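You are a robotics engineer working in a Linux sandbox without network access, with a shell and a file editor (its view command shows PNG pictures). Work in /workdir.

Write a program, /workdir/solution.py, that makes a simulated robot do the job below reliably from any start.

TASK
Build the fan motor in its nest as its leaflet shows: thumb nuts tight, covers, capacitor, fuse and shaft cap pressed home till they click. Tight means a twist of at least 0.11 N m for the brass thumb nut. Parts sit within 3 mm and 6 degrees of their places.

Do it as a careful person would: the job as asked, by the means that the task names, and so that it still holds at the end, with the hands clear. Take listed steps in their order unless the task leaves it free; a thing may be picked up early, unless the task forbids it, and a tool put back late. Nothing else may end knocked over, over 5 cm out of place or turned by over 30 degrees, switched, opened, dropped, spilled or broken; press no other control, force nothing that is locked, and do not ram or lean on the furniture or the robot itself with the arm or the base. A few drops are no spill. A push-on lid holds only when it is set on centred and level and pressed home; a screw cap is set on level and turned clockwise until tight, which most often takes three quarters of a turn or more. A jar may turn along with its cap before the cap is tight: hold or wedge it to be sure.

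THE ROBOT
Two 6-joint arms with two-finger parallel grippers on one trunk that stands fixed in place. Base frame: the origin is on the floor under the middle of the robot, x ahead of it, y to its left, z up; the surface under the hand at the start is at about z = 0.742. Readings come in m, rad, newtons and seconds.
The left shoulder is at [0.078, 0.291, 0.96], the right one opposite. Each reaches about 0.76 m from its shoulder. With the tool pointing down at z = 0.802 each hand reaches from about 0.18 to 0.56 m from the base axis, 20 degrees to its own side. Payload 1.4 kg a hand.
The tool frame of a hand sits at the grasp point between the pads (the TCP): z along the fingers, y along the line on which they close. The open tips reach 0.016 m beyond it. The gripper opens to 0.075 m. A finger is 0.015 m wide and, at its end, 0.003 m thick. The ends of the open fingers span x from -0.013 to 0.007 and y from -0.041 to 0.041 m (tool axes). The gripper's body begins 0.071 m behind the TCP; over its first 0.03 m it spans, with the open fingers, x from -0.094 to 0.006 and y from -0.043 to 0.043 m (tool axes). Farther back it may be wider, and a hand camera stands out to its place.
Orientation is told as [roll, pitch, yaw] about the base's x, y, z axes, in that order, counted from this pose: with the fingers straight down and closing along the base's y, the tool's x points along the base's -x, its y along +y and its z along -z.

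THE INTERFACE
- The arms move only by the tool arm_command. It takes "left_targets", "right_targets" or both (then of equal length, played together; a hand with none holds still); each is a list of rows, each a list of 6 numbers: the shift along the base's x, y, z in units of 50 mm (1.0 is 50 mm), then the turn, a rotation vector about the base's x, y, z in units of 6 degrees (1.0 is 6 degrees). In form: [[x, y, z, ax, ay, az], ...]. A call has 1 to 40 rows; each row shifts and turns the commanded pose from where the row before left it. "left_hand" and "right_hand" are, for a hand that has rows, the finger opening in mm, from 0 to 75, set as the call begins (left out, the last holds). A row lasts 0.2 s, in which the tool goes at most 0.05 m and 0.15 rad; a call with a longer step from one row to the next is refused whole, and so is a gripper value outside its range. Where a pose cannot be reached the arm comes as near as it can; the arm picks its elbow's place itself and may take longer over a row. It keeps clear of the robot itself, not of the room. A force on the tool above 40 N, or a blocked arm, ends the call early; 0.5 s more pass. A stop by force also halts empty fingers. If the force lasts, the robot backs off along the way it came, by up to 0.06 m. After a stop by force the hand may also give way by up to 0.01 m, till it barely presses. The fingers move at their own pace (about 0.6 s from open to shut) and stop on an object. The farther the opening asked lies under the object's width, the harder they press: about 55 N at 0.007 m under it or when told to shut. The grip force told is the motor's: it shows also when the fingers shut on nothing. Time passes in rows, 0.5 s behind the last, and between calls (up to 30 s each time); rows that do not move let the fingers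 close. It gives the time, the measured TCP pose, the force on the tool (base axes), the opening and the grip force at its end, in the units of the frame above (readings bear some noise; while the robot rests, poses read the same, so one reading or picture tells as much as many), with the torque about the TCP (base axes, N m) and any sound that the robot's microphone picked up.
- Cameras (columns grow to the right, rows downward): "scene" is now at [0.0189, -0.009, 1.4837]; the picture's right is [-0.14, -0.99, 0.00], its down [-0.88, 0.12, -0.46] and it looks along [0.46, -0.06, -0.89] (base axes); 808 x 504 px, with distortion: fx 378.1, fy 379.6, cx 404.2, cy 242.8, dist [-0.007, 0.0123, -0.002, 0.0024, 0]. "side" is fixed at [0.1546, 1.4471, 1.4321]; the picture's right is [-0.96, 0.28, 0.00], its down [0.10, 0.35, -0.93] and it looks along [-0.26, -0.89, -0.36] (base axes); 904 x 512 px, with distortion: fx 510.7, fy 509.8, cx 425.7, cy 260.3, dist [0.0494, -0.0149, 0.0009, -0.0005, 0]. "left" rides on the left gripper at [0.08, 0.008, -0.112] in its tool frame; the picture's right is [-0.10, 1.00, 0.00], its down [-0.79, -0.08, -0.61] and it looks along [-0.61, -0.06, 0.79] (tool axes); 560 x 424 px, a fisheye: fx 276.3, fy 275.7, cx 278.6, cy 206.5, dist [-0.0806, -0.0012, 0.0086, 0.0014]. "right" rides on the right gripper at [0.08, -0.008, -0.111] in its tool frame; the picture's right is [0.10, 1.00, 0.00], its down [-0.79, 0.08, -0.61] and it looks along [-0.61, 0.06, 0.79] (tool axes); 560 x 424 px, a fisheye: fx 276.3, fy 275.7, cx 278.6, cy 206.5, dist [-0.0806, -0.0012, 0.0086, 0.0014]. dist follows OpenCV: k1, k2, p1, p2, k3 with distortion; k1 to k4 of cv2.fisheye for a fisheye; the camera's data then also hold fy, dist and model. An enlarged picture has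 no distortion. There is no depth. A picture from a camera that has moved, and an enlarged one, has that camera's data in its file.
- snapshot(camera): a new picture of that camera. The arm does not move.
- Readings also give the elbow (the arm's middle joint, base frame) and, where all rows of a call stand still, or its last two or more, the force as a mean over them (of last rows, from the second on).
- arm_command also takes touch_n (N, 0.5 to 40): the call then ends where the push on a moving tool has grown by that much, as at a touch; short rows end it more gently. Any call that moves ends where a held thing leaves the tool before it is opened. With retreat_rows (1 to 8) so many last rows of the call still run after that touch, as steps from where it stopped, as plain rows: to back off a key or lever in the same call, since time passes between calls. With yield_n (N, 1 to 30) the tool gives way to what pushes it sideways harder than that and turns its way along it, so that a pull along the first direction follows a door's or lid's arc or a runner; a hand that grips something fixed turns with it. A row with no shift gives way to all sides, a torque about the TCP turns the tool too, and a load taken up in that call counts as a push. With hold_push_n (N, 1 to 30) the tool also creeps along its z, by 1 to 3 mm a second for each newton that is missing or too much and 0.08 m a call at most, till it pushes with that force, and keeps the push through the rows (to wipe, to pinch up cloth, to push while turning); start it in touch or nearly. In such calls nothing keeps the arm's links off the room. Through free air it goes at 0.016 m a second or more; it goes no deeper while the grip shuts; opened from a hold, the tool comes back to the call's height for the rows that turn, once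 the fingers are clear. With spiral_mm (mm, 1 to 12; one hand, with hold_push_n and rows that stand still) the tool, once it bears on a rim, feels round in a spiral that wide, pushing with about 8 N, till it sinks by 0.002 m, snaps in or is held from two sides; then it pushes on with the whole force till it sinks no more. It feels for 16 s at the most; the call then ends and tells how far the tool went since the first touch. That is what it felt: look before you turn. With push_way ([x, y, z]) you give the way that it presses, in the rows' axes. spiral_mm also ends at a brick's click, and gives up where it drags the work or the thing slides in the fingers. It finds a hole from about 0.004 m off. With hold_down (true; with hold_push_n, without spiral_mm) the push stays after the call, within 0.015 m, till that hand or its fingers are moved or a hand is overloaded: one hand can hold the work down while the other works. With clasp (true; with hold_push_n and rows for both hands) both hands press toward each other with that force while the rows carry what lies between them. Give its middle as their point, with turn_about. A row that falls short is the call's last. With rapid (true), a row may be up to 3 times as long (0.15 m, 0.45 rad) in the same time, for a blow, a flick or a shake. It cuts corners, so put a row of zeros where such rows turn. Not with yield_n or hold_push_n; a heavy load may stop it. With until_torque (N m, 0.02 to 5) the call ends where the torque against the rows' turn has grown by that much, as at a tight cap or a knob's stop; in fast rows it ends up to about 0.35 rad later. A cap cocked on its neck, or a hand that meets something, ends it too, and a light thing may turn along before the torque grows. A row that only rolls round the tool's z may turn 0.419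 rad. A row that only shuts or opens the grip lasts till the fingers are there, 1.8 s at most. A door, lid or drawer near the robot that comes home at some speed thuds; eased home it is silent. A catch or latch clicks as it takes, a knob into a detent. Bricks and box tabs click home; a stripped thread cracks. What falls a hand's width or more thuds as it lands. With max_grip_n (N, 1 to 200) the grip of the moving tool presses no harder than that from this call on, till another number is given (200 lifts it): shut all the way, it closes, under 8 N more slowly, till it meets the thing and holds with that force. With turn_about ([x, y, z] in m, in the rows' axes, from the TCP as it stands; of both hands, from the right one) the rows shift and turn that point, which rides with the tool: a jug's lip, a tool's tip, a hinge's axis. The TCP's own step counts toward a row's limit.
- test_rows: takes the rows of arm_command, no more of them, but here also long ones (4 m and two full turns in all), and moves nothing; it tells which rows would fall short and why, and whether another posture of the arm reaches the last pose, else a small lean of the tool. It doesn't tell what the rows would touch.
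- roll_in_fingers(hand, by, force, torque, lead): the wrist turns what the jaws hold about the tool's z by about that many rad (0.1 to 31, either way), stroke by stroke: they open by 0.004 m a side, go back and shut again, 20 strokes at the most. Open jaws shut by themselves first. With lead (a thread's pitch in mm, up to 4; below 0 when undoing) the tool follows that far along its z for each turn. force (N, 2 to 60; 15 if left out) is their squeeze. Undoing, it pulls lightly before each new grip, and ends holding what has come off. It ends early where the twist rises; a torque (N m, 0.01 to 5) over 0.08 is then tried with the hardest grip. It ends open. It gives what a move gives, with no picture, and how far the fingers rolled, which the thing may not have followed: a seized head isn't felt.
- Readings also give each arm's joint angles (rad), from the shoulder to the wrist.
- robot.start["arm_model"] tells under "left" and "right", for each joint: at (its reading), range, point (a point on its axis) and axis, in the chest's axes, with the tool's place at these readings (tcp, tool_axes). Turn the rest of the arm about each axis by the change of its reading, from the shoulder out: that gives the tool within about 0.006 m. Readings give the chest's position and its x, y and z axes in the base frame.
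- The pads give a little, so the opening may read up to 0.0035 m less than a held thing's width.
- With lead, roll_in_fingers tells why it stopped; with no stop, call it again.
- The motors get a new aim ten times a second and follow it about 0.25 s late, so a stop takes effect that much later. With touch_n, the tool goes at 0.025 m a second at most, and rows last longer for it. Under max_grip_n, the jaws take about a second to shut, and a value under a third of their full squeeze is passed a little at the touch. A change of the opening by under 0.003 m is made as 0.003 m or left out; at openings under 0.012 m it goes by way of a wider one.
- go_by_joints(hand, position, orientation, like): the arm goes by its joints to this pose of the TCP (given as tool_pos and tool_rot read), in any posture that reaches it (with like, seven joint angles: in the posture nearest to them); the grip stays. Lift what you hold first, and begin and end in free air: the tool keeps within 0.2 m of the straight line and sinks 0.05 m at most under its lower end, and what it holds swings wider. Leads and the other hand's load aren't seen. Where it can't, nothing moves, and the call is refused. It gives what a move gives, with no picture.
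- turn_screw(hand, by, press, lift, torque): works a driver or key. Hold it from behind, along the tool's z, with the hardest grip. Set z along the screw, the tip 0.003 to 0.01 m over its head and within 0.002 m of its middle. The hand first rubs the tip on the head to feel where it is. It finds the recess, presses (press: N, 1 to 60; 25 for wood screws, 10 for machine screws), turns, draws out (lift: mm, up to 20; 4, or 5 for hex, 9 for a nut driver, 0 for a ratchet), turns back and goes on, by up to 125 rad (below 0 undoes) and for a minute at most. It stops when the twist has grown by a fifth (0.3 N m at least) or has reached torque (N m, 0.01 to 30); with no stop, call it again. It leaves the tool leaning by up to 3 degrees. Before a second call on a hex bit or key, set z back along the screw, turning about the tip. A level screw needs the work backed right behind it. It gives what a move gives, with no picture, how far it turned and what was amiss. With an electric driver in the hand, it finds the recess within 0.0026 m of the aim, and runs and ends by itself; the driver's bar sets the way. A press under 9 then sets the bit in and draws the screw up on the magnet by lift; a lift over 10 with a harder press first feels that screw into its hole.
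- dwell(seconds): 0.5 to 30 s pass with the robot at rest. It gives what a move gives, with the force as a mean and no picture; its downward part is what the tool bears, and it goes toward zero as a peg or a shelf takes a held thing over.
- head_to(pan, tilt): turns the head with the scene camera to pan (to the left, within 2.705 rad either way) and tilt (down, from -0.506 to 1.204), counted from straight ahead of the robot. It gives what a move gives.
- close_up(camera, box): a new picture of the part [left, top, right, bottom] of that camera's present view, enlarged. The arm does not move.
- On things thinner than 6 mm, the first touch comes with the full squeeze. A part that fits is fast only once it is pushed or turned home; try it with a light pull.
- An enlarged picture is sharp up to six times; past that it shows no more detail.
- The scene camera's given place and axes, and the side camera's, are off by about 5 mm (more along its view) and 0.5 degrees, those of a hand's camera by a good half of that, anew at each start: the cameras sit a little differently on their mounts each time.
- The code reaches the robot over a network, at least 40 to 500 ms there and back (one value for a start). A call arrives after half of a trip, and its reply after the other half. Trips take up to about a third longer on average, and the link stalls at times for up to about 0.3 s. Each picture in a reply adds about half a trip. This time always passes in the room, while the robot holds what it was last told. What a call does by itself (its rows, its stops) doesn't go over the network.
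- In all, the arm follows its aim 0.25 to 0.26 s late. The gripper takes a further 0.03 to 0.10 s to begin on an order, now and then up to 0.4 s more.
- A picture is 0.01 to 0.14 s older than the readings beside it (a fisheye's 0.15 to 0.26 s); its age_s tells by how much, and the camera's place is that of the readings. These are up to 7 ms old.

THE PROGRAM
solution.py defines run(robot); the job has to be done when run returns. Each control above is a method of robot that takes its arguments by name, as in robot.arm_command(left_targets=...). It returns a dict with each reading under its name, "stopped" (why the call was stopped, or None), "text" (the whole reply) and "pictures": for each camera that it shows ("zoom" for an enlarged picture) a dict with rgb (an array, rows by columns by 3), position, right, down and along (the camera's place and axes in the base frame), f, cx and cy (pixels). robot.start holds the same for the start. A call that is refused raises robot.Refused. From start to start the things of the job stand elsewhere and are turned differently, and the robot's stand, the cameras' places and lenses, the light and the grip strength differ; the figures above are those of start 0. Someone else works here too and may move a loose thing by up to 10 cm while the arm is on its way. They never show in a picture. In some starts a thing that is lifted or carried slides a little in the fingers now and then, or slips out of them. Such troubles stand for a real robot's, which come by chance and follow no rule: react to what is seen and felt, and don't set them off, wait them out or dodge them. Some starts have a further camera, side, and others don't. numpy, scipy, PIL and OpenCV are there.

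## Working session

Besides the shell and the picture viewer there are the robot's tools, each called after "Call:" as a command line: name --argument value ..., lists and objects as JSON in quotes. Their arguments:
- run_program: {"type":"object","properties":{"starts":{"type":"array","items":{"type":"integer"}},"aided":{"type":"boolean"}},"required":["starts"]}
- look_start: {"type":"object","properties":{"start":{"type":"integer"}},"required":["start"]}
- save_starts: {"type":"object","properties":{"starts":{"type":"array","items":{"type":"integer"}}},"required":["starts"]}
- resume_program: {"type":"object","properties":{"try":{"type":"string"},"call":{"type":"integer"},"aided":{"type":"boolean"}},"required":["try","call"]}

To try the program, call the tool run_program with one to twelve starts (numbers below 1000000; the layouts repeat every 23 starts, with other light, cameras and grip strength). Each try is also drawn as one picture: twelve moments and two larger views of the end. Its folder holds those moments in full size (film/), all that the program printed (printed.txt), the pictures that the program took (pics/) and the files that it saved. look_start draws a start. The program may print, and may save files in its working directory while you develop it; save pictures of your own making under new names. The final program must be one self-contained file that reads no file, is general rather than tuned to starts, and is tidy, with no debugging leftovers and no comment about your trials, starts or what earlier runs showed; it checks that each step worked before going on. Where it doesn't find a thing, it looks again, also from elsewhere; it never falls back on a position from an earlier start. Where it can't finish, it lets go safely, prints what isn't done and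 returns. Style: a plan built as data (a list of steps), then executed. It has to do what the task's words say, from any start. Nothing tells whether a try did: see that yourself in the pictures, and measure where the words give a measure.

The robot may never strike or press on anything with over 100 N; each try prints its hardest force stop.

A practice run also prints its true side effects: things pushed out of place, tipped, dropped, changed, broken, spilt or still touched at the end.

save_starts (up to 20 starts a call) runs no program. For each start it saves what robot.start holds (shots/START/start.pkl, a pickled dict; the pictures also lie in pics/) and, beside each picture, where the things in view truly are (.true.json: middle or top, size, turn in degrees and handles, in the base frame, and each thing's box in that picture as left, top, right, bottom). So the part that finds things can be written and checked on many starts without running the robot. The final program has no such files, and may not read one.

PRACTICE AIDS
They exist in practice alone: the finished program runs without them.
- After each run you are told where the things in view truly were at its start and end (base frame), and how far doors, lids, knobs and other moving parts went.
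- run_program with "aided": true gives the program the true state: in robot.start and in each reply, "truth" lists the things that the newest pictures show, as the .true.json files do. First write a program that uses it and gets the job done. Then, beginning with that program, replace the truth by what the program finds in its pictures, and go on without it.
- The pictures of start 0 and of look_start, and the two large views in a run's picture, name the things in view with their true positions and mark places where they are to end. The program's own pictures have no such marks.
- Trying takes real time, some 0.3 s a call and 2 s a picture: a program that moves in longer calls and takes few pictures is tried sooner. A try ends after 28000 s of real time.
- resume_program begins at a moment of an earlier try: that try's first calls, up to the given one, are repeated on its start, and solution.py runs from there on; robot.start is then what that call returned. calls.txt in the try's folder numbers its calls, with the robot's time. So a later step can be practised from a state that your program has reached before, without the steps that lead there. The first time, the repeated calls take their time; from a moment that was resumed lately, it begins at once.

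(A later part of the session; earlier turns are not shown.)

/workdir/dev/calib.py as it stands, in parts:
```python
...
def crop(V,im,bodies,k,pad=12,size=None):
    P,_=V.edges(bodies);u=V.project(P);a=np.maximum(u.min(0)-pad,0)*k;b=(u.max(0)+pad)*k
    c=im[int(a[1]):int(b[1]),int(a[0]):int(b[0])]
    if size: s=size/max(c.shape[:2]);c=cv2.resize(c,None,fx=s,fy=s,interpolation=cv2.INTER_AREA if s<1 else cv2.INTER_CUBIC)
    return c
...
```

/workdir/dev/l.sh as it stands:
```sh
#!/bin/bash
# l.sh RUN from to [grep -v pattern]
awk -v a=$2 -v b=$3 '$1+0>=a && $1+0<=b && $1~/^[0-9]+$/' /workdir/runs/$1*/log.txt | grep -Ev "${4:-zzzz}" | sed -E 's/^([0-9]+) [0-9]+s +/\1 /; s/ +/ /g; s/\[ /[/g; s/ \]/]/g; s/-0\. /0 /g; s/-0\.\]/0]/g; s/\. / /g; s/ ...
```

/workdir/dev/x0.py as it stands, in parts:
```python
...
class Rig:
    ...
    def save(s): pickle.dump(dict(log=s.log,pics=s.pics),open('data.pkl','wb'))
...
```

```bash
cd /workdir && cat src/70_skills.py src/90_plan.py
```

```text
# ---------------------------------------------------------------- taking and setting down

def lookout(bench, thing, plan):
    """From where, in a thing's frame, the hand sees it before a grasp: back along the fingers, and higher for a better view."""
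    hand, T = plan.hand, bench.pose(thing)
    back = np.clip(0.03 - carry(inverse(plan.grasp), thing.kind.corners)[:, 2].min(), 0.035, 0.09)
    tools = [moved(T @ plan.grasp @ pose(-UP * back), UP * rise) for rise in np.arange(0, 0.09, 0.02)]
    points, others, obstacles = carry(T, thing.kind.skin), bench.bodies(bench.present([thing])), bench.obstacles([thing])

    def merit(tool):
        camera = tool @ bench.belief[hand.mount]
        eye, local = camera[:3, 3], carry(inverse(camera), points)
        return ((in_sight(eye, points, others) & (local[:, 1] > -0.9 * local[:, 2])).mean() + 0.6 * min(unit(eye - points.mean(0))[2], 0.5)
                - 2 * tool[2, 3] + hand.reaches(tool, 0.02) + 100 * clearance(gripper(plan.opening), tool, obstacles, 0.006))

    return inverse(T) @ max(tools, key=merit)


def approach(bench, thing, plan):
    """Brings the open hand over a thing, by sight; tells whether the thing rests as the plan took it to."""
    hand, over = plan.hand, lookout(bench, thing, plan)
    travel(bench, hand, bench.pose(thing) @ over, plan.opening)
    for _ in range(3):
        if not bench.recognise(hand, thing):
            return False
        if np.linalg.norm((bench.pose(thing) @ over - hand.true())[:3, 3]) < 3 * MM:
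            break
        hand.settle(hand.line(bench.pose(thing) @ over, 0.01))
    return True


def descend(bench, thing, plan):
    """Lowers the open fingers round a thing, with more looks if the joints have far to go; gives the pose aimed at."""
    hand, tool, rises = plan.hand, bench.pose(thing) @ plan.grasp, (0.028, 0.014)
    if far := np.linalg.norm(hand.joints(tool) - hand.q) > 0.25:
        hand.glide(*(moved(tool, way_out(tool) * rise) for rise in (0.032, 0.022)))
        bench.look(hand, thing)
        tool, rises = bench.pose(thing) @ plan.grasp, (0.02, 0.014)
    for rises, within in ((rises, (1.3, 1.3, 4)), ((-2 * MM * plan.rough,), (1.8, 1.8, 1.5))):
        if far and len(rises) == 1 and hand.q[2] < -0.8:
            bench.belief.loosen(hand.wander, np.diag(hand.WANDER ** 2))
            bench.look(hand, thing)
            tool = bench.pose(thing) @ plan.grasp
        hand.glide(*(moved(tool, way_out(tool) * rise) for rise in rises))
        hand.home_in(PAD, carry(tool, PAD) + way_out(tool) * rises[-1], within)
    return tool


def take(bench, thing, plan):
    """Grips a thing over which the hand stands, and lifts it; tells whether it sits in the fingers as was planned."""
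    hand, kind, tool = plan.hand, thing.kind, descend(bench, thing, plan)
    thing.missed += (tool,)
    bench.belief.loosen(thing, bench.ON_TABLE * 4)
    overlap = carry(bench.pose(thing), kind.corners)[:, 2].max() - carry(tool, FINGERTIPS)[:, 2].min()
    if (hand.true() - tool)[2, 3] > np.clip(overlap - 3.5 * MM, 5 * MM, 9 * MM):
        hand.withdraw(0.035)
        raise Trouble(f"the fingers do not get down to the {thing.name}")
    hand.grip(plan.width - kind.squash * MM, LIGHT_GRIP if plan.rough else FULL_GRIP)
    thing.hidden, thing.home = False, bench.pose(thing)[:3, 3] if thing.home is None else thing.home
    if not (min(kind.jaws) * MM if plan.rough else plan.width) - 7 * MM < hand.width < plan.width + 2 * MM:
        let_go(bench, hand, min(plan.opening, hand.width + 8 * MM), (0.035,))
        raise Trouble(f"the fingers did not close on the {thing.name}")
    held, thing.missed = inverse(hand.true()) @ bench.pose(thing), ()
    middle = carry(held, kind.middle)
    bench.put(thing, moved(held, [0, -middle[1], 0]), bench.IN_HAND, hand)
    hand.burden = kind.weight, middle
    if kind.squash < 10:
        across = np.r_[held[1, :3], 0]
        thing.strain = np.eye(4) + np.outer(across, across) * ((hand.width + MM) / plan.width - 1)
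    hand.settle(hand.line(moved(hand.true(), UP * 0.035), 0.008))
    if plan.rough:
        return True
    bench.check_hold(hand, thing)
    return bench.read_marks(hand, thing) and angle_between(bench.belief[thing][:3, 2], held[:3, 2]) < 12 * DEG


def let_go(bench, hand, opening, rises):
    """Opens the fingers and draws the hand off."""
    for thing in bench.things:
        if thing.holder is hand:
            bench.put(thing, bench.pose(thing), spread(0.7, 1))
    hand.burden = None
    hand.send([hand.q + hand.bias(hand.q)] * 2)
    hand.grip(opening)
    hand.withdraw(*rises)


def set_aside(bench, thing, plan, unseen=False):
    """Sets a held thing down on the mat."""
    hand, goal = plan.hand, plan.tool @ inverse(plan.grasp)
    travel(bench, hand, moved(plan.tool, UP * 0.02))
    if not unseen:
        bench.belief.loosen(thing, bench.IN_HAND)
        bench.check_hold(hand, thing)
    tool = goal @ inverse(bench.belief[thing])
    if not hand.reaches(tool, 0) or clearance(gripper(hand.width), tool, bench.obstacles(), 0.01) < 0:
        tool = plan.tool
    tool = moved(grounded(thing, tool, bench.belief[thing]), -UP * MM)
    hand.rub(tool, PAD, 1, 0, hand.line(tool, 3 * MM))
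    if not unseen and (hand.true() - tool)[2, 3] > 13 * MM:
        bench.shunned.append(goal[:3, 3])
        hand.rise(0.03)
        raise Trouble(f"something is in the way where the {thing.name} was to be set down")
    let_go(bench, hand, plan.width + 14 * MM, (0.035,))
    middles = (carry(T, thing.kind.middle) for T in (bench.pose(thing), goal))
    bench.put(thing, moved(goal, np.subtract(*middles) * [1, 1, 0]), bench.ON_TABLE)


def put_aside(bench, thing, avoid=(), roughest=np.inf):
    """Brings a thing to a roomy place on the mat; tells whether there was a way to."""
    plan = plan_aside(bench, thing, avoid) or plan_rough(bench, thing, avoid, roughest)
    if plan and approach(bench, thing, plan):
        set_aside(bench, thing, plan if take(bench, thing, plan) else plan_held(bench, thing), plan.rough)
        if plan.rough:
            thing.lost = True
            clear_hands(bench)
            bench.survey()
    return plan is not None


def make_room(bench, thing, goals=()):
    """Shifts what keeps the hand from a thing or its goals, or the thing itself, or at last the stand; tells whether it could."""
    def shifted(movable, places, **how):
        others, wanted = hindrances(bench, thing, functools.partial(places, bench, thing, **how), movable)
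        return any(put_aside(bench, other, wanted) for other in others)

    parts, everything = bench.loose([thing]), [one for one in bench.present([thing]) if not one.built]
    if goals and not easiest(sum(ends_of(bench, thing, bench.obstacles([thing, *parts]), goals), [])):
        return False
    return (shifted(parts, starts_of) or shifted(parts, ends_of, goals=goals) or put_aside(bench, thing, roughest=6)
            or shifted(everything, starts_of) or shifted(everything, starts_of, rough=True) or put_aside(bench, thing))


def hiding_places(bench, kind):
    """Yields places where a thing was sought in vain, and then others that cover what the head camera cannot see."""
    places = [place for sought, place in bench.doubts if sought is kind][-2:]
    cells = bench.unseen[np.linalg.norm(bench.unseen - bench.pose(bench.nest)[:3, 3], axis=1) < 0.42]
    while places or len(cells):
        place = places.pop() if places else cells[cKDTree(cells).query_ball_point(cells, 0.1, return_length=True).argmax()]
        cells = cells[np.linalg.norm(cells - place, axis=1) > 0.12]
        yield place


def seek(bench, name):
    """The loose thing of a name that is nearest to the nest; the hands' cameras look where the head's cannot."""
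    for thorough, pitch in ((False, -0.6), (True, 0)):
        for place in hiding_places(bench, KINDS[name]):
            if bench.nearest_loose(name):
                break
            hand = min(bench.hands, key=lambda one: np.linalg.norm(one.base - place))
            with tolerated():
                travel(bench, hand, vantage(bench, hand, place, 0.28, 0, pitch))
                for found in bench.search(Survey(hand.picture(place[None], 0.14)), thorough, [(gripper(hand.width)[:3], hand.true())]):
                    found.hidden = True
    if not (thing := bench.nearest_loose(name)):
        raise Trouble(f"no {name} is in sight")
    return thing


def fetch(bench, name, goals):
    """Gets a thing of a name into a hand, so that it can be brought to one of its goals; gives it and the plan for that."""
    thing = seek(bench, name)
    for _ in range(9):
        plan = plan_carry(bench, thing, goals)
        if plan is None:
            twin = first(one for one in bench.loose([thing]) if one.name == name and plan_carry(bench, one, goals))
            if not (twin or make_room(bench, thing, goals)):
                raise Trouble(f"no grasp brings the {name} to its place")
            thing = twin or seek(bench, name)
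        elif approach(bench, thing, plan):
            if not take(bench, thing, plan) or plan.final:
                plan = plan_held(bench, thing, goals)
            if plan.final:
                return thing, plan
            set_aside(bench, thing, plan)
    raise Trouble(f"the {name} was taken up too often")


def clear_hands(bench):
    """Puts down what the hands hold and takes them out of the way."""
    for thing in bench.present():
        hand = thing.holder
        for unseen in (False, False, True):
            if thing.holder and hand.width > min(thing.kind.jaws) * MM / 2:
                with tolerated():
                    set_aside(bench, thing, plan_held(bench, thing), unseen)
        if thing.holder and hand.width <= min(thing.kind.jaws) * MM / 2:
            thing.holder, thing.lost, hand.burden = None, True, None
    for hand in bench.hands:
        park(bench, hand)


# ---------------------------------------------------------------- the plan

@dataclass
class Look:
    """Map the table from the head, with the hands out of sight."""

    def __str__(self):
        return "find the nest and the parts"

    def do(self, bench):
        for hand in bench.hands:
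            hand.move([hand.rest])
        bench.survey()


@dataclass
class Calibrate:
    """Learn an arm's errors from a few views of the nest."""
    side: str

    def __str__(self):
        return f"find the {self.side} hand's true place"

    def do(self, bench):
        calibrate(bench, next(hand for hand in bench.hands if hand.side == self.side))


@dataclass
class Place:
    """Fetch a part and set it into its seat."""
    part: str
    seat: tuple             # where its foot ends, in the nest's frame (mm)
    gates: tuple            # heights of its foot at which it has to find a way in (mm)
    guide: str = "nest"     # what it meets at the first gate
    over: float = 0.0       # the height of what it must be lifted over, if that is above the first gate (mm)
    drops: tuple = (0,)     # how far over its seat it may be let go, where the fingers cannot follow (mm)
    tilts: tuple = (0,)     # how far it may lean about the nest's y when let go, to keep the fingers off the posts (deg)
    lead: float = 4.0       # how far it slips into a gate without being pushed (mm)
    tight: bool = False     # whether it has to be pushed in
    left: tuple = (2.5, 5)  # how far over its seat (mm) and how much cocked (deg) it may be left
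    gently: bool = False    # whether its guide is loose, and must not be rubbed on

    def __str__(self):
        return f"set the {self.part} in"

    @property
    def top(self):
        return max(self.over, self.gates[0])

    def goals(self, bench):
        seat, half = bench.pose(bench.nest) @ pose(np.array(self.seat) * MM), KINDS[self.part].bulk.half[0]
        return [(seat @ pose(UP * (drop * MM + half * abs(tilt) * DEG), spin(1, tilt * DEG)),
                 (self.top - self.seat[2] - drop + 14) * MM, drop / 3 + abs(tilt) / 2) for drop in self.drops for tilt in self.tilts]

    def do(self, bench):
        thing, plan = fetch(bench, self.part, self.goals(bench))
        plan.hand.sounds = ""
        fitting = thing.fitting = Fitting(bench, thing, self, plan)
        fitting.run()
        if self.tight and not (fitting.drops or fitting.leans):
            fitting.press(fitting.tool(fitting.seat[:3, 3]), fitting.point, 24)
        fitting.release()
        fitting.inspect()
        if not thing.clicked and not fitting.sits(*self.left):
            raise Trouble(f"the {self.part} does not sit right")
        if not self.tight and fitting.sits(2.5, 5):
            fitting.accept()
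        thing.built = True
        bench.placed.append(thing)


@dataclass
class Gather:
    """Bring the parts nearer that the motor would shut off once it is built up."""

    def __str__(self):
        return "gather the parts behind the nest"

    @staticmethod
    def shut_off(bench, thing):
        places = [step for step in PLAN if isinstance(step, Place)]
        turn = max(k for k, step in enumerate(places) if step.part == thing.name)
        motor = np.vstack([carry(bench.pose(bench.nest), KINDS[step.part].skin + np.array(step.seat) * MM) for step in places[:turn + 1]])
        obstacles = np.r_[bench.obstacles(bench.loose()), np.c_[motor, np.full(len(motor), 6 * MM)]]
        return not easiest(sum(starts_of(bench, thing, obstacles), []))

    def do(self, bench):
        for _ in range(8):
            if not any(self.shut_off(bench, thing) and make_room(bench, thing) for thing in bench.loose()):
                break


@dataclass
class PutBack:
    """Return the wooden stand, unturned, if it had to make way."""

    def __str__(self):
        return "put the stand back"

    def do(self, bench):
        home = bench.stand.home
        if home is not None and np.linalg.norm((T := bench.pose(seek(bench, "stand")))[:3, 3] - home) > 15 * MM:
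            set_aside(bench, *fetch(bench, "stand", [(pose(home, T[:3, :3]), 0.035, 0)]))


@dataclass
class Press:
    """Press a part home, if it is not yet: till it clicks or, if it has no catch, till it is seen to be down."""
    part: str
    clicks: bool = True
    force: float = 28.0     # N, at first; later tries are harder and off the middle, in case the part is cocked

    def __str__(self):
        return f"press the {self.part} home"

    def do(self, bench):
        if not bench.placed[-1].built:
            bench.placed[-1].fitting.step.do(bench)
        thing = bench.placed[-1]
        for more, ahead, aside in ((0, 0, 0), (2, 3.5, 0), (4, 1.5, 2), (4, 1.5, -2), (6, -2, 0), (8, 4.5, 0)):
            if thing.clicked or not self.clicks and thing.fitting.sits(1.5, 4):
                break
            thing.fitting.thumb(self.force + more, ahead, aside)
            thing.fitting.inspect()
        if not thing.clicked and not thing.fitting.sits(2.5, 5):
            thing.built = False
            raise Trouble(f"the {self.part} does not go home")
        if self.clicks:
            print(f"The {self.part}", "has clicked home." if thing.clicked else "is seen to be down, but no click was heard.")
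        thing.fitting.accept()


@dataclass
class Screw:
    """Screw the nut that was set on last down tight."""
    seat: tuple

    def __str__(self):
        return "screw the thumb nut tight"

    def do(self, bench):
        twist = screw_down(bench, bench.last_built("nut"), carry(bench.pose(bench.nest), np.array(self.seat) * MM))
        print(f"A thumb nut is tight at {twist:.2f} N m.")


TRIES = 7
SHAFT_TOP = 149.3
PLAN = [
    Look(), Calibrate("left"), Calibrate("right"),
    Place("fuse", (-66, 0, 13), (17,), tilts=(0, -4, -8), lead=2.6, tight=True, left=(12, 10)), Press("fuse"),
    Place("capacitor", (66, 0, 13), (17,), tilts=(0, 4, 8), lead=2.4, tight=True, left=(12, 10)), Press("capacitor"),
    Place("bush", (0, 0, 13), (23.1,), lead=1.2, tight=True, left=(12, 5)), Press("bush", clicks=False),
    Place("felt ring", (0, 0, 13), (33,), drops=(10, 14), tight=True, left=(12, 22)),
    Press("felt ring", clicks=False, force=4),
    Place("black cover", (0, 0, 13), (29,), "felt ring", drops=(0, 3, 6, 10), tight=True, left=(12, 5)), Press("black cover"),
    Place("spacer", (0, 0, 35.5), (38,), "black cover", lead=2.5, left=(4.5, 16)), Press("spacer", clicks=False, force=2),
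    Gather(),
    Place("stator", (0, 0, 38), (88,)),
    Place("rotor", (0, 0, 14.3), (47.5,), "spacer", over=80, gently=True),
    Place("spacer", (0, 0, 70), (SHAFT_TOP,), "rotor", drops=(0, 4, 8)),
    Place("shield", (0, 0, 68), (133.5, 100), "rotor"),
    *(step for x, y in POSTS for step in (Place("nut", (x, y, 92.3), (100,)), Screw((x, y, 86.8)))),
    Place("bush", (0, 0, 86.8), (SHAFT_TOP,), "rotor", tight=True, left=(12, 5)), Press("bush", clicks=False),
    Place("felt ring", (0, 0, 86.8), (106.8,), "rotor", over=SHAFT_TOP, drops=(10, 14), tight=True, left=(12, 22)),
    Press("felt ring", clicks=False, force=4),
    Place("blue cover", (0, 0, 86.8), (128.8, 102.8), "rotor", over=SHAFT_TOP, drops=(0, 3, 6, 10), tight=True, left=(12, 5)),
    Press("blue cover"),
    Place("shaft cap", (0, 0, 129.5), (SHAFT_TOP,), "rotor", tight=True, left=(12, 5)), Press("shaft cap"),
    PutBack(),
]


def perform(bench, step):
    """Does a step, with a fresh look at the table after each mishap; tells whether it worked."""
    for _ in range(TRIES):
        with tolerated():
            if not any(hand.burden for hand in bench.hands):
                step.do(bench)
                return True
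        with tolerated():
            clear_hands(bench)
            bench.survey()
    return False


def run(robot):
    bench = Bench(robot, [step.part for step in PLAN if isinstance(step, Place)])
    for k, step in enumerate(PLAN):
        if not perform(bench, step):
            print("Not done:", "; ".join(map(str, PLAN[k:])))
            break
    with tolerated():
        clear_hands(bench)
```

```bash
cd /workdir && cat src/60_planner.py
```

```text
# ---------------------------------------------------------------- choosing grasps

SNUG = 0.7 * MM
AMPLE = np.array([0, 0, 0, 8 * MM])
ROOMS = (8, AMPLE), (24, AMPLE), (24, AMPLE / 3)


@dataclass
class Grasps:
    """Tool poses in a thing's frame. Those of one family hold it alike, by its symmetry."""
    tools: np.ndarray
    family: np.ndarray
    width: np.ndarray
    cost: np.ndarray
    rough: bool = False     # whether the hand may be rolled, and come nearer to its limits
    taken: bool = False     # whether the thing is in the fingers already


@functools.lru_cache(None)
def grasps_of(kind):
    rows = []
    holds = [(hold, 0) for hold in kind.holds] + [(122, 2), (122, 4)] * (kind is KINDS["rotor"])
    for step, lean, (rank, (hold, short)) in itertools.product(range(24), range(-33, 34), enumerate(holds)):
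        if kind.jaws[0] != kind.jaws[1] and step % 6 or short and not 19 < lean < 25:
            continue
        turn = spin(1, -lean * 4 * DEG) @ DOWN
        tips = (FINGERTIPS - PAD) @ turn.T
        beyond = max(0, (tips[:, 0] * np.sign(lean)).max() - kind.bulk.half[step // 6 % 2] + 2.5 * MM) + short * MM
        place = np.array([-np.sign(lean) * beyond, 0, hold * MM - tips[:, 2].min()]) - turn @ PAD
        family = (step % (24 // kind.turns if kind.turns else 1) * 67 + lean + 33) * len(holds) + rank
        rows.append((pose(turn=spin(2, step * 15 * DEG)) @ pose(place, turn), family,
                     kind.jaws[1 - step // 6 % 2] * MM, 0.4 * rank + 1.5 * short))
    if kind.lies:
        lying, first_free = kind.resting(np.zeros(3), 0, LYING), max(row[1] for row in rows) + 1
        for k, (yaw, lean) in enumerate(itertools.product((90, 270), range(-42, 55, 8))):
            tool, width = reaching_down(kind, lying, yaw, lean, 0)
            rows.append((tool, first_free + k, width, 0.5))
    return Grasps(*(np.array(column) for column in zip(*rows)))


def reaching_down(kind, T, yaw, lean, roll):
    """A tool pose in a resting thing's frame that has its bulk between the fingertips, and the width there."""
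    turn = spin(2, yaw * DEG) @ spin(1, -lean * DEG) @ DOWN @ spin(2, roll * DEG)
    width = np.ptp(carry(T, kind.bulk.corners) @ turn[:, 1])
    middle = carry(T, kind.bulk.middle)
    floor = middle[2] + 7 * MM if kind is KINDS["rotor"] else TABLE_Z + 2.5 * MM
    rise = floor - ((FINGERTIPS - PAD) @ turn[2]).min() + abs(turn[2, 1]) * (width / 2 + 5 * MM) - middle[2]
    slope = unit(UP - turn[:, 1] * turn[2, 1])
    return inverse(T) @ pose(middle + slope * rise / slope[2] - turn @ PAD, turn), width


@functools.lru_cache(None)
def rough_grasps(kind, attitude):
    """Grasps from any side, also askew, that are good enough to shift a small thing."""
    T, rows = kind.resting(np.zeros(3), 0, attitude), []
    rolls = (0, 8, -8, 16, -16, 25, -25, 35, -35, 46, -46, 58, -58)
    for yaw, lean, roll, short in (*itertools.product(range(0, 360, 15), range(-42, 63, 4), rolls, [0]),
                                   *itertools.product(range(0, 360, 6), range(46, 67, 2), rolls, [4])):
        tool, width = reaching_down(kind, T, yaw, lean, roll)
        askew = abs(np.sin(2 * yaw * DEG)) * (attitude == LYING)
        rows.append((tool @ pose(-UP * short * MM), len(rows), width, 12 * abs((T @ tool)[2, 1]) + 2 * askew + 0.6 * short))
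    return Grasps(*(np.array(column) for column in zip(*rows)), rough=True)


class Station:
    """A resting pose of a thing, and for one hand the cost of each grasp there.

    The costs are first those of reach and posture; room for the hand is checked only when asked.
    """

    def __init__(self, hand, kind, T, grasps, rise, spare, obstacles, cost=0.0):
        self.hand, self.kind, self.pose, self.grasps = hand, kind, T, grasps
        self.rise, self.spare, self.obstacles = rise, spare, obstacles
        tools = T @ grasps.tools
        rolls = grasps.rough or kind is KINDS["rotor"] and abs(T[2, 2]) < 0.7
        flattest = 0.05 if grasps.rough or kind is KINDS["rotor"] else -0.15
        self.index = np.nonzero((tools[:, 2, 2] < flattest) & (tools[:, 2, 0] < 0.72 + 0.1 * grasps.rough)
                                & (np.abs(tools[:, 2, 1]) < 0.2 + rolls))[0]
        self.tools = tools[self.index]
        lean = np.arccos(np.clip(-self.tools[:, 2, :3] @ spin(1, 12 * DEG)[:, 2], -1, 1))
        lowest = (self.tools[:, 2, :3] @ np.vstack([s.corners for s in gripper(0.02)]).T).min(1) + self.tools[:, 2, 3]
        ends = np.array([self.tools, pose(UP * rise) @ self.tools])
        joints = hand.joints(ends)
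        self.cost = ((cost + grasps.cost)[self.index] + (lean / (35 * DEG)) ** 2 + 0.1 * (joints[0, :, 4:] ** 2).sum(1)
                     + 2 * np.clip(1 - hand.slack(joints).min(0) / 0.35, 0, 1) ** 2)
        self.cost[~hand.reaches(ends, 0.03 if grasps.rough else 0.06).all(0) | (lowest < TABLE_Z)] = np.inf
        self.checked = np.zeros(len(self.index), bool)
        self.tally()

    def tally(self):
        self.best = np.full(self.grasps.family.max() + 1, np.inf)
        np.minimum.at(self.best, self.grasps.family[self.index], self.cost)

    def shun(self, tools):
        """Adds to the cost of the grasps that are much like some tool poses."""
        for tool in tools:
            self.cost += 3 * (np.linalg.norm((self.tools - tool) * [1, 1, 1, 15], axis=(1, 2)) < 0.25)
        self.tally()
        return self

    def choice(self, family):
        return np.argmin(np.where(self.grasps.family[self.index] == family, self.cost, np.inf))

    def opening(self, k):
        return min(0.075, self.grasps.width[self.index[k]] + self.spare)

    def check(self, k, least=SNUG):
        """Adds the cost of a tight spot to a grasp; tells whether that had been done before."""
        if self.checked[k]:
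            return True
        own = carry(self.pose, self.kind.skin[:0 if self.grasps.taken else None])
        obstacles = np.r_[self.obstacles, np.c_[own, np.zeros(len(own))]]
        gap = 0.01
        for rise in (0, self.rise):
            if gap > least:
                gap = min(gap, clearance(gripper(self.opening(k)), moved(self.tools[k], way_out(self.tools[k]) * rise), obstacles, 0.006))
        self.cost[k] += np.inf if gap <= least else (3 * max(0, 1 - gap / 0.004) ** 2
                                                     + 3 * (1 - clearance(HAND_BODY, self.tools[k], obstacles, 0.015) / 0.015) ** 2
                                                     + 6 * (clearance([VIEW_CONE], self.tools[k], obstacles[obstacles[:, 3] > 0], 0) < 0))
        self.checked[k] = True
        self.tally()
        return False


@dataclass
class Carry:
    """One hand takes a thing by a grasp and sets it down, in the end with the tool at `tool`."""
    hand: Hand
    grasp: np.ndarray
    width: float
    opening: float
    goal: np.ndarray
    tool: np.ndarray
    final: bool
    cost: float
    rough: bool = False


def cheapest_carry(starts, goals, stops=(), most=1):
    """The first carry of the cheapest way from a start to a goal, in up to `most` carries by way of stops.

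    Starts, goals and stops are lists of places, each a list of one Station for each hand.
    """
    places = [*starts, *stops, *goals]
    is_stop = np.array([0] * len(starts) + [1] * len(stops) + [0] * len(goals), bool)
    table = np.array([np.concatenate([station.best for station in place]) for place in places])
    families = len(places[0][0].best)
    while True:
        reached = np.r_[np.zeros(len(starts)), np.full(len(places) - len(starts), np.inf)]
        trail, ends = [], []
        for _ in range(most):
            taken = reached[:, None] + table
            source = taken.argmin(0)
            set_down = taken.min(0) + table + 2.5
            trail.append((source, set_down.argmin(1)))
            ends.append(set_down.min(1)[-len(goals):])
            reached = np.where(is_stop, set_down.min(1), np.inf)
        count, goal = np.unravel_index(np.argmin(ends), np.shape(ends))
        cost = ends[count][goal]
        if not np.isfinite(cost):
            return None
        place, settled = len(places) - len(goals) + goal, True
        for source, column in trail[count::-1]:
            hand, family = divmod(column[place], families)
            pair = []
            for index in (place, source[column[place]]):
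                station = places[index][hand]
                pair.append((station, station.choice(family)))
                settled &= station.check(pair[-1][1])
                table[index, hand * families:(hand + 1) * families] = station.best
            place = index
        if settled:
            (to, j), (start, i) = pair
            return Carry(start.hand, start.grasps.tools[start.index[i]], start.grasps.width[start.index[i]],
                         start.opening(i), to.pose, to.tools[j], count == 0, cost)


def easiest(stations, least=SNUG):
    """The station and the number of the cheapest grasp for which there is room, or None."""
    while stations:
        best = min(stations, key=lambda station: station.best.min())
        if not np.isfinite(best.best.min()):
            break
        k = best.cost.argmin()
        if best.check(k, least):
            return best, k
    return None


def stations_at(bench, thing, obstacles, T, rise, spare, cost=0.0, rough=False):
    grasps = rough_grasps(thing.kind, thing.kind.attitude(T)) if rough else grasps_of(thing.kind)
    return [Station(hand, thing.kind, T, grasps, rise, spare, obstacles, cost) for hand in bench.hands]


def starts_of(bench, thing, obstacles, rough=False):
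    """The places for taking a thing from where it is, with the fingers wide open or less so."""
    kind, T = thing.kind, bench.pose(thing)
    if kind.reversible and T[2, 2] < 0:
        T = bench.belief.values[thing] = T @ pose(UP * kind.height, spin(0, np.pi))
    if abs(T[2, 2]) < 0.7:
        roll = np.arctan2(-T[2, 1], -T[2, 0])
        period = 2 * np.pi / (kind.turns or 360)
        T = bench.belief.values[thing] = T @ pose(turn=spin(2, roll - wrap(roll, period)))
    return [[station.shun(thing.missed) for station in stations_at(bench, thing, obstacles, T, 0.035, spare, cost, rough)]
            for spare, cost in ((14 * MM, 0), (8 * MM, 1))]


def ends_of(bench, thing, obstacles, goals):
    """The places for letting a thing go at its goals. Of one that was lying, the camera should see more than an end."""
    blind = 5 * thing.kind.lies * (np.abs(grasps_of(thing.kind).tools[:, 2, :3] @ SIGHT) > np.cos(20 * DEG))
    return [stations_at(bench, thing, obstacles, goal, rise, 7 * MM, cost + blind) for goal, rise, cost in goals]


def stops_of(bench, thing, obstacles, avoid=()):
    """Yields sets of places for setting a thing down on the mat: a few with ample room first, then more and tighter ones."""
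    for count, keep in ROOMS:
        kept = obstacles + keep
        if rests := resting_places(bench, thing, bench.pose(thing)[2, 2] < 0.7, avoid, count):
            yield [stations_at(bench, thing, kept, T, 0.035, 14 * MM) for T in rests]


def first(plans):
    return next(filter(None, plans), None)


def free_spots(bench, thing, count, avoid):
    """Roomy places on the mat, well apart and off some points, to set a thing down."""
    others = np.r_[bench.obstacles([thing])[::3, :3], np.reshape(avoid, (-1, 3)), np.reshape(bench.shunned, (-1, 3))]
    spots, room = bench.free[:, :3], bench.free[:, 3]
    room = np.minimum(room, cKDTree(others[:, :2]).query(spots[:, :2])[0])
    merit = np.minimum(room, 0.07) - 0.15 * np.abs(bench.reach(spots) - 0.38)
    away = np.linalg.norm(spots - bench.pose(bench.nest)[:3, 3], axis=1)
    merit[(room < thing.kind.radius * 0.8 + 0.015) | (away > 0.36)] = -np.inf
    chosen = []
    while len(chosen) < count and np.isfinite(merit.max()):
        chosen.append(spots[merit.argmax()])
        merit[np.linalg.norm(spots - chosen[-1], axis=1) < (0.07 if count <= 8 else 0.04)] = -np.inf
    return chosen


def resting_places(bench, thing, lying, avoid=(), count=8):
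    """Poses on the mat in which a thing can be set down; lying ones too if asked."""
    kind, places = thing.kind, []
    for spot in free_spots(bench, thing, count, avoid):
        if kind is not KINDS["rotor"]:
            yaws = np.arange(0, 2 * np.pi / kind.turns, 15 * DEG) if kind.turns > 1 else [heading(bench.pose(thing)[:3, 0])]
            places += [kind.resting(spot, yaw, STANDING) for yaw in yaws]
        if lying:
            places += [kind.resting(spot, yaw, LYING) for yaw in np.arange(0, 2 * np.pi, 20 * DEG)]
    return places


def plan_carry(bench, thing, goals):
    """How to begin bringing a thing to one of its goals: poses, each with the way down to it and a cost."""
    obstacles = bench.obstacles([thing])
    starts = starts_of(bench, thing, obstacles)
    ends = ends_of(bench, thing, obstacles, goals)
    if not (easiest(sum(starts, [])) and easiest(sum(ends, []))):
        return None
    direct = cheapest_carry(starts, ends)
    if direct and direct.cost < 6:
        return direct
    return first(cheapest_carry(starts, ends, stops, 4) for stops in stops_of(bench, thing, obstacles)) or direct


def plan_aside(bench, thing, avoid=()):
    """How to bring a thing to a roomy place on the mat."""
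    obstacles = bench.obstacles([thing])
    starts = starts_of(bench, thing, obstacles)
    return easiest(sum(starts, [])) and first(cheapest_carry(starts, stops) for stops in stops_of(bench, thing, obstacles, avoid))


def plan_rough(bench, thing, avoid, most):
    """How to bring a small thing to a roomy place on the mat by a grasp from any side."""
    obstacles, T = bench.obstacles([thing]), bench.pose(thing)
    found = thing.kind.radius < 0.03 and easiest(sum(starts_of(bench, thing, obstacles, True), []))
    if found and found[0].cost[found[1]] < most:
        start, i = found
        grasp, width = start.grasps.tools[start.index[i]], start.grasps.width[start.index[i]]
        middle, only = carry(T, thing.kind.middle), Grasps(grasp[None], np.zeros(1, int), np.full(1, width), np.zeros(1), True)
        for count, keep in ROOMS:
            kept = obstacles + keep
            rests = [motion(np.r_[(spot - middle)[:2], 0, UP * yaw], middle) @ start.pose
                     for spot in free_spots(bench, thing, 2 * count, avoid) for yaw in np.radians(np.arange(-120, 121, 10))]
            if found := easiest([Station(start.hand, thing.kind, rest, only, 0.035, 8 * MM, kept, 30 * bench.reach(rest[:3, 3]))
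                                 for rest in rests]):
                return Carry(start.hand, grasp, width, start.opening(i), found[0].pose, found[0].tools[0], True, start.cost[i], True)
    return None


def hindrances(bench, thing, places, movable):
    """Those of some things that keep the hand from a thing's places, and points where the hand wants to be."""
    hemmed, alone = (easiest(sum(places(bench.obstacles(but)), [])) for but in ([thing], [thing, *movable]))
    if not alone or hemmed and hemmed[0].cost[hemmed[1]] < alone[0].cost[alone[1]] + 3:
        return [], ()
    station, k = alone
    solids, tool = gripper(station.opening(k)), station.tools[k]
    return ([one for one in movable if any(clearance(solids, moved(tool, UP * rise), bench.cloud(one), 0.01) <= SNUG for rise in (0, station.rise))],
            np.vstack([carry(tool, solid.corners) for solid in solids]))


def grounded(thing, tool, held):
    """A tool pose, raised or lowered till the thing that it holds is on the table, or else the hand nearly."""
    hand = np.vstack([solid.corners for solid in gripper(thing.holder.width)])
    return moved(tool, UP * (TABLE_Z - min(carry(tool @ held, thing.kind.corners)[:, 2].min(), carry(tool, hand)[:, 2].min() - MM / 2)))


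def plan_held(bench, thing, goals=()):
    """Where a thing can go as it now sits in the fingers: to one of its goals, or else onto the mat."""
    hand, kind, obstacles = thing.holder, thing.kind, bench.obstacles()
    count = kind.turns or 24
    tools = np.array([pose(turn=spin(2, 2 * np.pi * k / count)) for k in range(count)]) @ inverse(bench.belief[thing])
    grasps = Grasps(tools, np.zeros(count, int), np.full(count, hand.width + MM), np.zeros(count), True, True)
    mat = ((rest, 0.035, 3.0 * (rest[2, 2] < 0.7)) for rest in resting_places(bench, thing, True))
    anyhow = ((grounded(thing, pose(spot, spin(2, heading(spot - hand.base)) @ spin(1, -pitch) @ DOWN), bench.belief[thing])
               @ bench.belief[thing], 0.035, 0) for spot in free_spots(bench, thing, 12, ()) for pitch in (0, 0.35, 0.7))
    for places, final in ((goals, True), (mat, False), (anyhow, False)):
        kept = obstacles + AMPLE * (not final)
        if found := easiest([Station(hand, kind, T, grasps, rise, 6 * MM, kept, cost) for T, rise, cost in places], -1.5 * MM):
            station, k = found
            return Carry(hand, tools[0], grasps.width[0], station.opening(k), station.tools[k] @ bench.belief[thing],
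                         station.tools[k], final, station.cost[k])
    raise Trouble(f"there is no place to put the {thing.name}")
```

```bash
cd /workdir && ls runs/056_start187/film && python - <<'E'
from PIL import Image,ImageDraw
import glob
fs=sorted(glob.glob('runs/056_start187/film/*'))[:12]
o=Image.new('RGB',(1600,1020))
for k,f in enumerate(fs):
    i=Image.open(f).convert('RGB');w,h=i.size
    c=i.crop((int(w*.24),int(h*.3),int(w*.56),int(h*.72))).resize((400,340),Image.LANCZOS)
    ImageDraw.Draw(c).text((2,2),f.split('/')[-1],fill=(255,255,0))
    o.paste(c,((k%4)*400,(k//4)*340))
o.save('pics/a.png')
E
bash dev/l.sh 056_start187 0 104 'nudge|grip'
```

```text
00_0s.png
01_58s.png
02_92s.png
03_140s.png
04_180s.png
05_251s.png
06_330s.png
07_477s.png
08_592s.png
09_831s.png
10_974s.png
11_1116s.png
0 ==== STEP 0 find the nest and the parts
6 SURVEY lost []
6 ==== STEP 1 find the left hand's true place
7 l calibrate.settle 16 tcp [107.9 514.6 997.8] F [0.6 -0.8 -0.3] w75.0 g0 
8 mount True 0.94 [-4.3 -2.2 2.3 5.6 -4.1 2.5]
10 l travel.settle 38 tcp [406.4 53.9 885.1] F [-0.7 -0.2 -0.9] w50.1 g0 
11 see nest ok sup 0.85 n564 d [-4.6 1.2 -7.7] [0.4 3.3 -2.5] 
13 l travel.settle 26 tcp [489.8 85.4 816.8] F [0 -0.1 -0.2] w50.1 g0 
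14 see nest ok sup 0.84 n597 d [0.3 -1.8 1.5] [0 0.3 0] 
16 l travel.settle 37 tcp [386.7 -55.1 830] F [-1.6 -0.4 -0.3] w50.1 g0 
17 see nest ok sup 0.89 n473 d [2.4 -0.2 0.5] [0.3 0.1 0.2] 
17 offsets left [-10.2 -12.4 11.1 -50.4 26 -47.2] trim [-0.5 -2.2 -0.2 0.2 1 -2.5]
17 ==== STEP 2 find the right hand's true place
18 r calibrate.settle 16 tcp [96 -511.1 998.4] F [-0.3 -0.3 0.2] w75.0 g0 
19 mount True 0.93 [1.3 -2.9 -5 -6.6 -5.5 0.2]
20 l travel.park 27 tcp [94.7 526.1 997.8] F [-1.1 -1.4 -0.9] w50.1 g0 
22 r travel.settle 37 tcp [401.6 -97.1 878.1] F [0.9 0.1 0.1] w50.1 g0 
23 see nest ok sup 0.89 n663 d [-14.4 -7.1 -6] [-2.4 1.9 1.2] 
25 r travel.settle 26 tcp [378.3 -11.3 799] F [-0.1 -0.1 0.2] w50.1 g0 
26 see nest ok sup 0.86 n359 d [0.9 2.3 0.1] [0.2 0 -0.2] 
28 r travel.settle 38 tcp [498.2 -126.8 824.1] F [-1 -0.3 -0.2] w50.1 g0 
29 see nest ok sup 0.85 n593 d [-0.4 1.4 -0.6] [-0.1 0 0.1] 
29 offsets right [-12.3 -8.3 3.9 -42.2 17.7 9.8] trim [-0.5 -2 -1.4 -0.9 1 0.8]
29 ==== STEP 3 set the fuse in
29 PLAN fuse right pitch 2>2 final False cost 13.7 open 36 goal at [78.6 -120.9 7] tilt [-36.7 -44] yaw 75.5
31 r travel.settle 38 tcp [296.4 -103.3 795.7] F [0.3 -0.3 -0.4] w36.1 g0 
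32 see fuse ok sup 0.80 n187 d [0.6 0.4 -0.9] [0 0.2 -0.7] at [81.4 -178.3 7] tilt [-23.2 -52.4] yaw -148.6
32 marks 0.3>4.8 
33 r descend.glide 7 tcp [296.5 -104.4 773.6] F [0.2 0.2 1.3] w36.1 g0 
35 r descend.glide 5 tcp [296.2 -105.4 760.4] F [0.2 0 0.7] w36.1 g0 
38 r take.settle 20 at [82.3 -179.4 41.6] tilt [-23.2 -52.4] yaw -66.4 F [0.8 0.3 -0.5] w21.0 g57 
39 see fuse ok sup 0.69 n255 d [1.7 -0.2 -1.4] [0 -0.3 0.2] at [82.3 -178.2 41] tilt [-23.1 -52.4] yaw 64.3
39 marks 4.8>6.0 
41 r travel.settle 21 at [79.7 -120 26] tilt [-36.8 -43.9] yaw -10.5 F [0.4 1.1 -0.5] w21.0 g57 
42 see fuse ok sup 0.74 n229 d [-0.3 -0.3 0.5] [1.1 1.6 -0.2] at [80.1 -120.2 26] tilt [-36.9 -43.8] yaw -104.9
43 r set_aside.rub 22 at [79 -119.6 7.1] tilt [-36.7 -44] yaw 123.1 F [-0.1 -0.1 1.8] w21.0 g57 
44 r set_aside.let_go 2 tcp [357.4 -97.6 760.8] F [-1.2 -0.3 -0.9] w21.0 g57 
46 r withdraw.glide 10 tcp [359.1 -96.9 796.6] F [0 0.1 -0.4] w36.1 g0 
46 PLAN fuse left pitch 50>-40 final False cost 10.0 open 36 goal at [-169 -150.8 0] tilt [0 0] yaw -179.8
47 r travel.park 21 tcp [100.8 -518.8 995.1] F [1.3 1.5 -0.4] w36.1 g0 
50 l travel.settle 44 tcp [330.1 -75.5 822.5] F [0.2 -0.3 -0.5] w36.1 g0 
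51 see fuse ok sup 0.58 n182 d [1.3 0.2 0.1] [0.3 0.1 0.2] at [78.9 -118.9 7] tilt [-36.6 -44.1] yaw -148.6
51 marks 6.0>6.0 
52 l descend.glide 15 tcp [351.4 -90.7 780.5] F [0 -0.2 0.5] w36.1 g0 
53 see fuse ok sup 0.52 n296 d [1.8 -0.7 0.9] [0.3 0.3 0.2] at [79.8 -117.9 7] tilt [-36.5 -44.1] yaw -138.2
54 l descend.glide 4 tcp [352.7 -91.9 772.8] F [-0.8 -0.4 -0.2] w36.1 g0 
57 l descend.glide 5 tcp [353.7 -93 759.8] F [-1.5 -0.1 0.4] w36.1 g0 
59 l take.settle 20 at [80 -116.9 43.9] tilt [-36.4 -44.3] yaw -130.3 F [0.2 0.1 0] w21.0 g57 
60 see fuse ok sup 0.67 n277 d [-0.7 1 0.7] [0.2 0 0.6] at [79.3 -117.2 44.4] tilt [-35.9 -44.7] yaw -153.0
60 marks 6.0>6.0 
63 l travel.settle 44 at [-170.1 -152.5 20.3] tilt [-0.2 0.9] yaw -0.1 F [-0.3 0.4 -0.4] w21.0 g57 
64 see fuse ok sup 0.51 n238 d [0 -0.8 -1.7] [0.3 -1.3 0.3] at [-169.4 -152.2 19.1] tilt [0.1 -0.4] yaw 0.2
64 see fuse ok sup 0.53 n247 d [-0.2 1.6 1.3] [6.8 0.8 -0.2] at [-168.8 -151.8 14] tilt [0.4 -0.4] yaw 0.1
65 l set_aside.rub 21 at [-171.2 -151.4 -4.2] tilt [0.9 0] yaw 0.1 F [0.3 0.9 0.6] w21.0 g57 
66 l set_aside.let_go 2 tcp [339.5 153.5 768] F [-0.3 -0.5 0] w21.0 g57 
68 l withdraw.glide 10 tcp [340.6 152.7 804.2] F [-1.7 -0.2 -0.9] w36.1 g0 
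68 PLAN fuse left pitch 28>28 final True cost 3.3 open 36 goal at [-66 0 13] tilt [0 0] yaw 0.0
71 l travel.settle 46 tcp [338 167.6 798.8] F [-0.4 0.9 -0.8] w36.1 g0 
72 see fuse ok sup 0.73 n198 d [-2.1 2.8 -2.1] [-0.6 0.4 -8.1] at [-173.2 -151.1 0] tilt [-0.4 0.1] yaw -7.9
72 marks 6.0>6.0 
73 l approach.settle 17 tcp [343.4 168.5 800] F [-0.2 -0.1 -0.2] w36.1 g0 
74 see fuse ok sup 0.69 n175 d [-0.3 0.1 -0.4] [0 0 0.1] at [-173.2 -151.2 0] tilt [-0.5 0] yaw -7.8
74 marks 6.0>6.0 
75 l descend.glide 10 tcp [339.1 153.4 781.4] F [1.1 0.2 0.7] w36.1 g0 
77 l descend.glide 5 tcp [338.9 153.4 766.7] F [0.4 0.4 1.2] w36.1 g0 
80 l take.settle 20 at [-172.8 -149.7 35.3] tilt [-0.6 0.1] yaw -7.5 F [0.7 -0.3 -0.2] w21.0 g57 
81 see fuse ok sup 0.68 n209 d [-0.4 -2.1 0] [0.2 -1.4 0.3] at [-171.2 -149.8 35.6] tilt [-0.3 -1.3] yaw -7.3
81 marks 6.0>6.0 
81 PLAN fuse left pitch 29>28 final True cost 0.4 open 28 goal at [-66 0 13] tilt [0 0] yaw -0.0
83 l travel.settle 27 at [-66 0.2 27.2] tilt [0.1 0.1] yaw -0.1 F [-1.6 0.5 -0.1] w21.0 g57 
84 see nest ok sup 0.87 n380 d [0.7 -1.3 1.9] [0 -0.3 0] 
85 see fuse ok sup 0.76 n177 d [0.1 0 0] [-0.1 -0.3 0] at [-67.3 -0.5 25.4] tilt [0 0.1] yaw -0.0
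85 see nest ok sup 0.78 n515 d [0.1 0.2 0.1] [0.1 0 0] 
88 l enter.glide 4 at [-65.9 -1.1 18] tilt [0 -0.2] yaw -0.1 F [1.5 -0.1 2.8] w21.0 g57 
89 l enter.rub 15 at [-66 -0.2 14.4] tilt [0.1 0.1] yaw 0.3 F [1.2 0 1.5] w21.0 g57 
90 see nest ok sup 0.85 n367 d [-0.1 0.2 0.2] [0 -0.1 0.2] 
91 see fuse ok sup 0.71 n124 d [0 0.2 0.1] [2.9 -0.6 -0.4] at [-66.2 0 14.1] tilt [2.9 -0.4] yaw -0.2
91 see nest ok sup 0.76 n418 d [-0.1 0.7 0] [0.3 -0.1 0.2] 
92 l press.push 3 at [-65.2 -0.7 12.9] tilt [0.3 0.1] yaw -0.1 F [-0.3 -1.1 6.9] w21.0 g57 
93 l press.push 3 at [-66.6 -0.4 12.8] tilt [0.4 -0.3] yaw 0.0 F [0.6 0.5 9] w21.0 g57 
94 l press.push 3 at [-67.9 -0.3 12] tilt [0.5 -0.2] yaw 0.1 F [-0.9 0.3 10.5] w21.0 g58 
95 TEXT heard: snap
95 l press.push 3 at [-68.8 -0.6 10.8] tilt [0.7 -0.2] yaw 0.1 F [-2.3 0.5 16.7] w21.0 g57 
96 l press.push 4 at [-65.1 -0.3 12.8] tilt [0.3 -0.2] yaw -0.2 F [-3.1 1 0.5] w21.0 g57 
97 l release.let_go 2 tcp [490.5 44.9 780.9] F [-1.5 1.3 -0.3] w21.0 g57 
99 l withdraw.glide 4 tcp [490.3 45.8 786.1] F [-0.1 -0.2 -1.4] w36.1 g0 
100 l withdraw.glide 4 tcp [490 44.3 795.7] F [0.7 -0.5 -0.2] w36.1 g0 
101 l withdraw.glide 4 tcp [491.4 47 804.7] F [2.2 -1.3 -0.4] w36.1 g0 
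102 l inspect.settle 16 tcp [491.4 46.9 804.9] F [-0.7 0.5 0.2] w36.1 g0 
103 see nest ok sup 0.82 n459 d [-0.5 -0.6 0] [0 -0.1 -0.1] 
104 see fuse ok sup 0.76 n187 d [0.1 0.9 0.4] [-0.5 0.1 -0.2] at [-66.3 0.1 13.1] tilt [-0.5 0.1] yaw -0.2
104 ==== STEP 4 press the fuse home
104 PRINT The fuse has clicked home.
104 ==== STEP 5 set the capacitor in
104 PLAN capacitor right pitch 2>2 final False cost 14.7 open 52 goal at [76 -116 9] tilt [-19.4 -53.9] yaw -43.7
```

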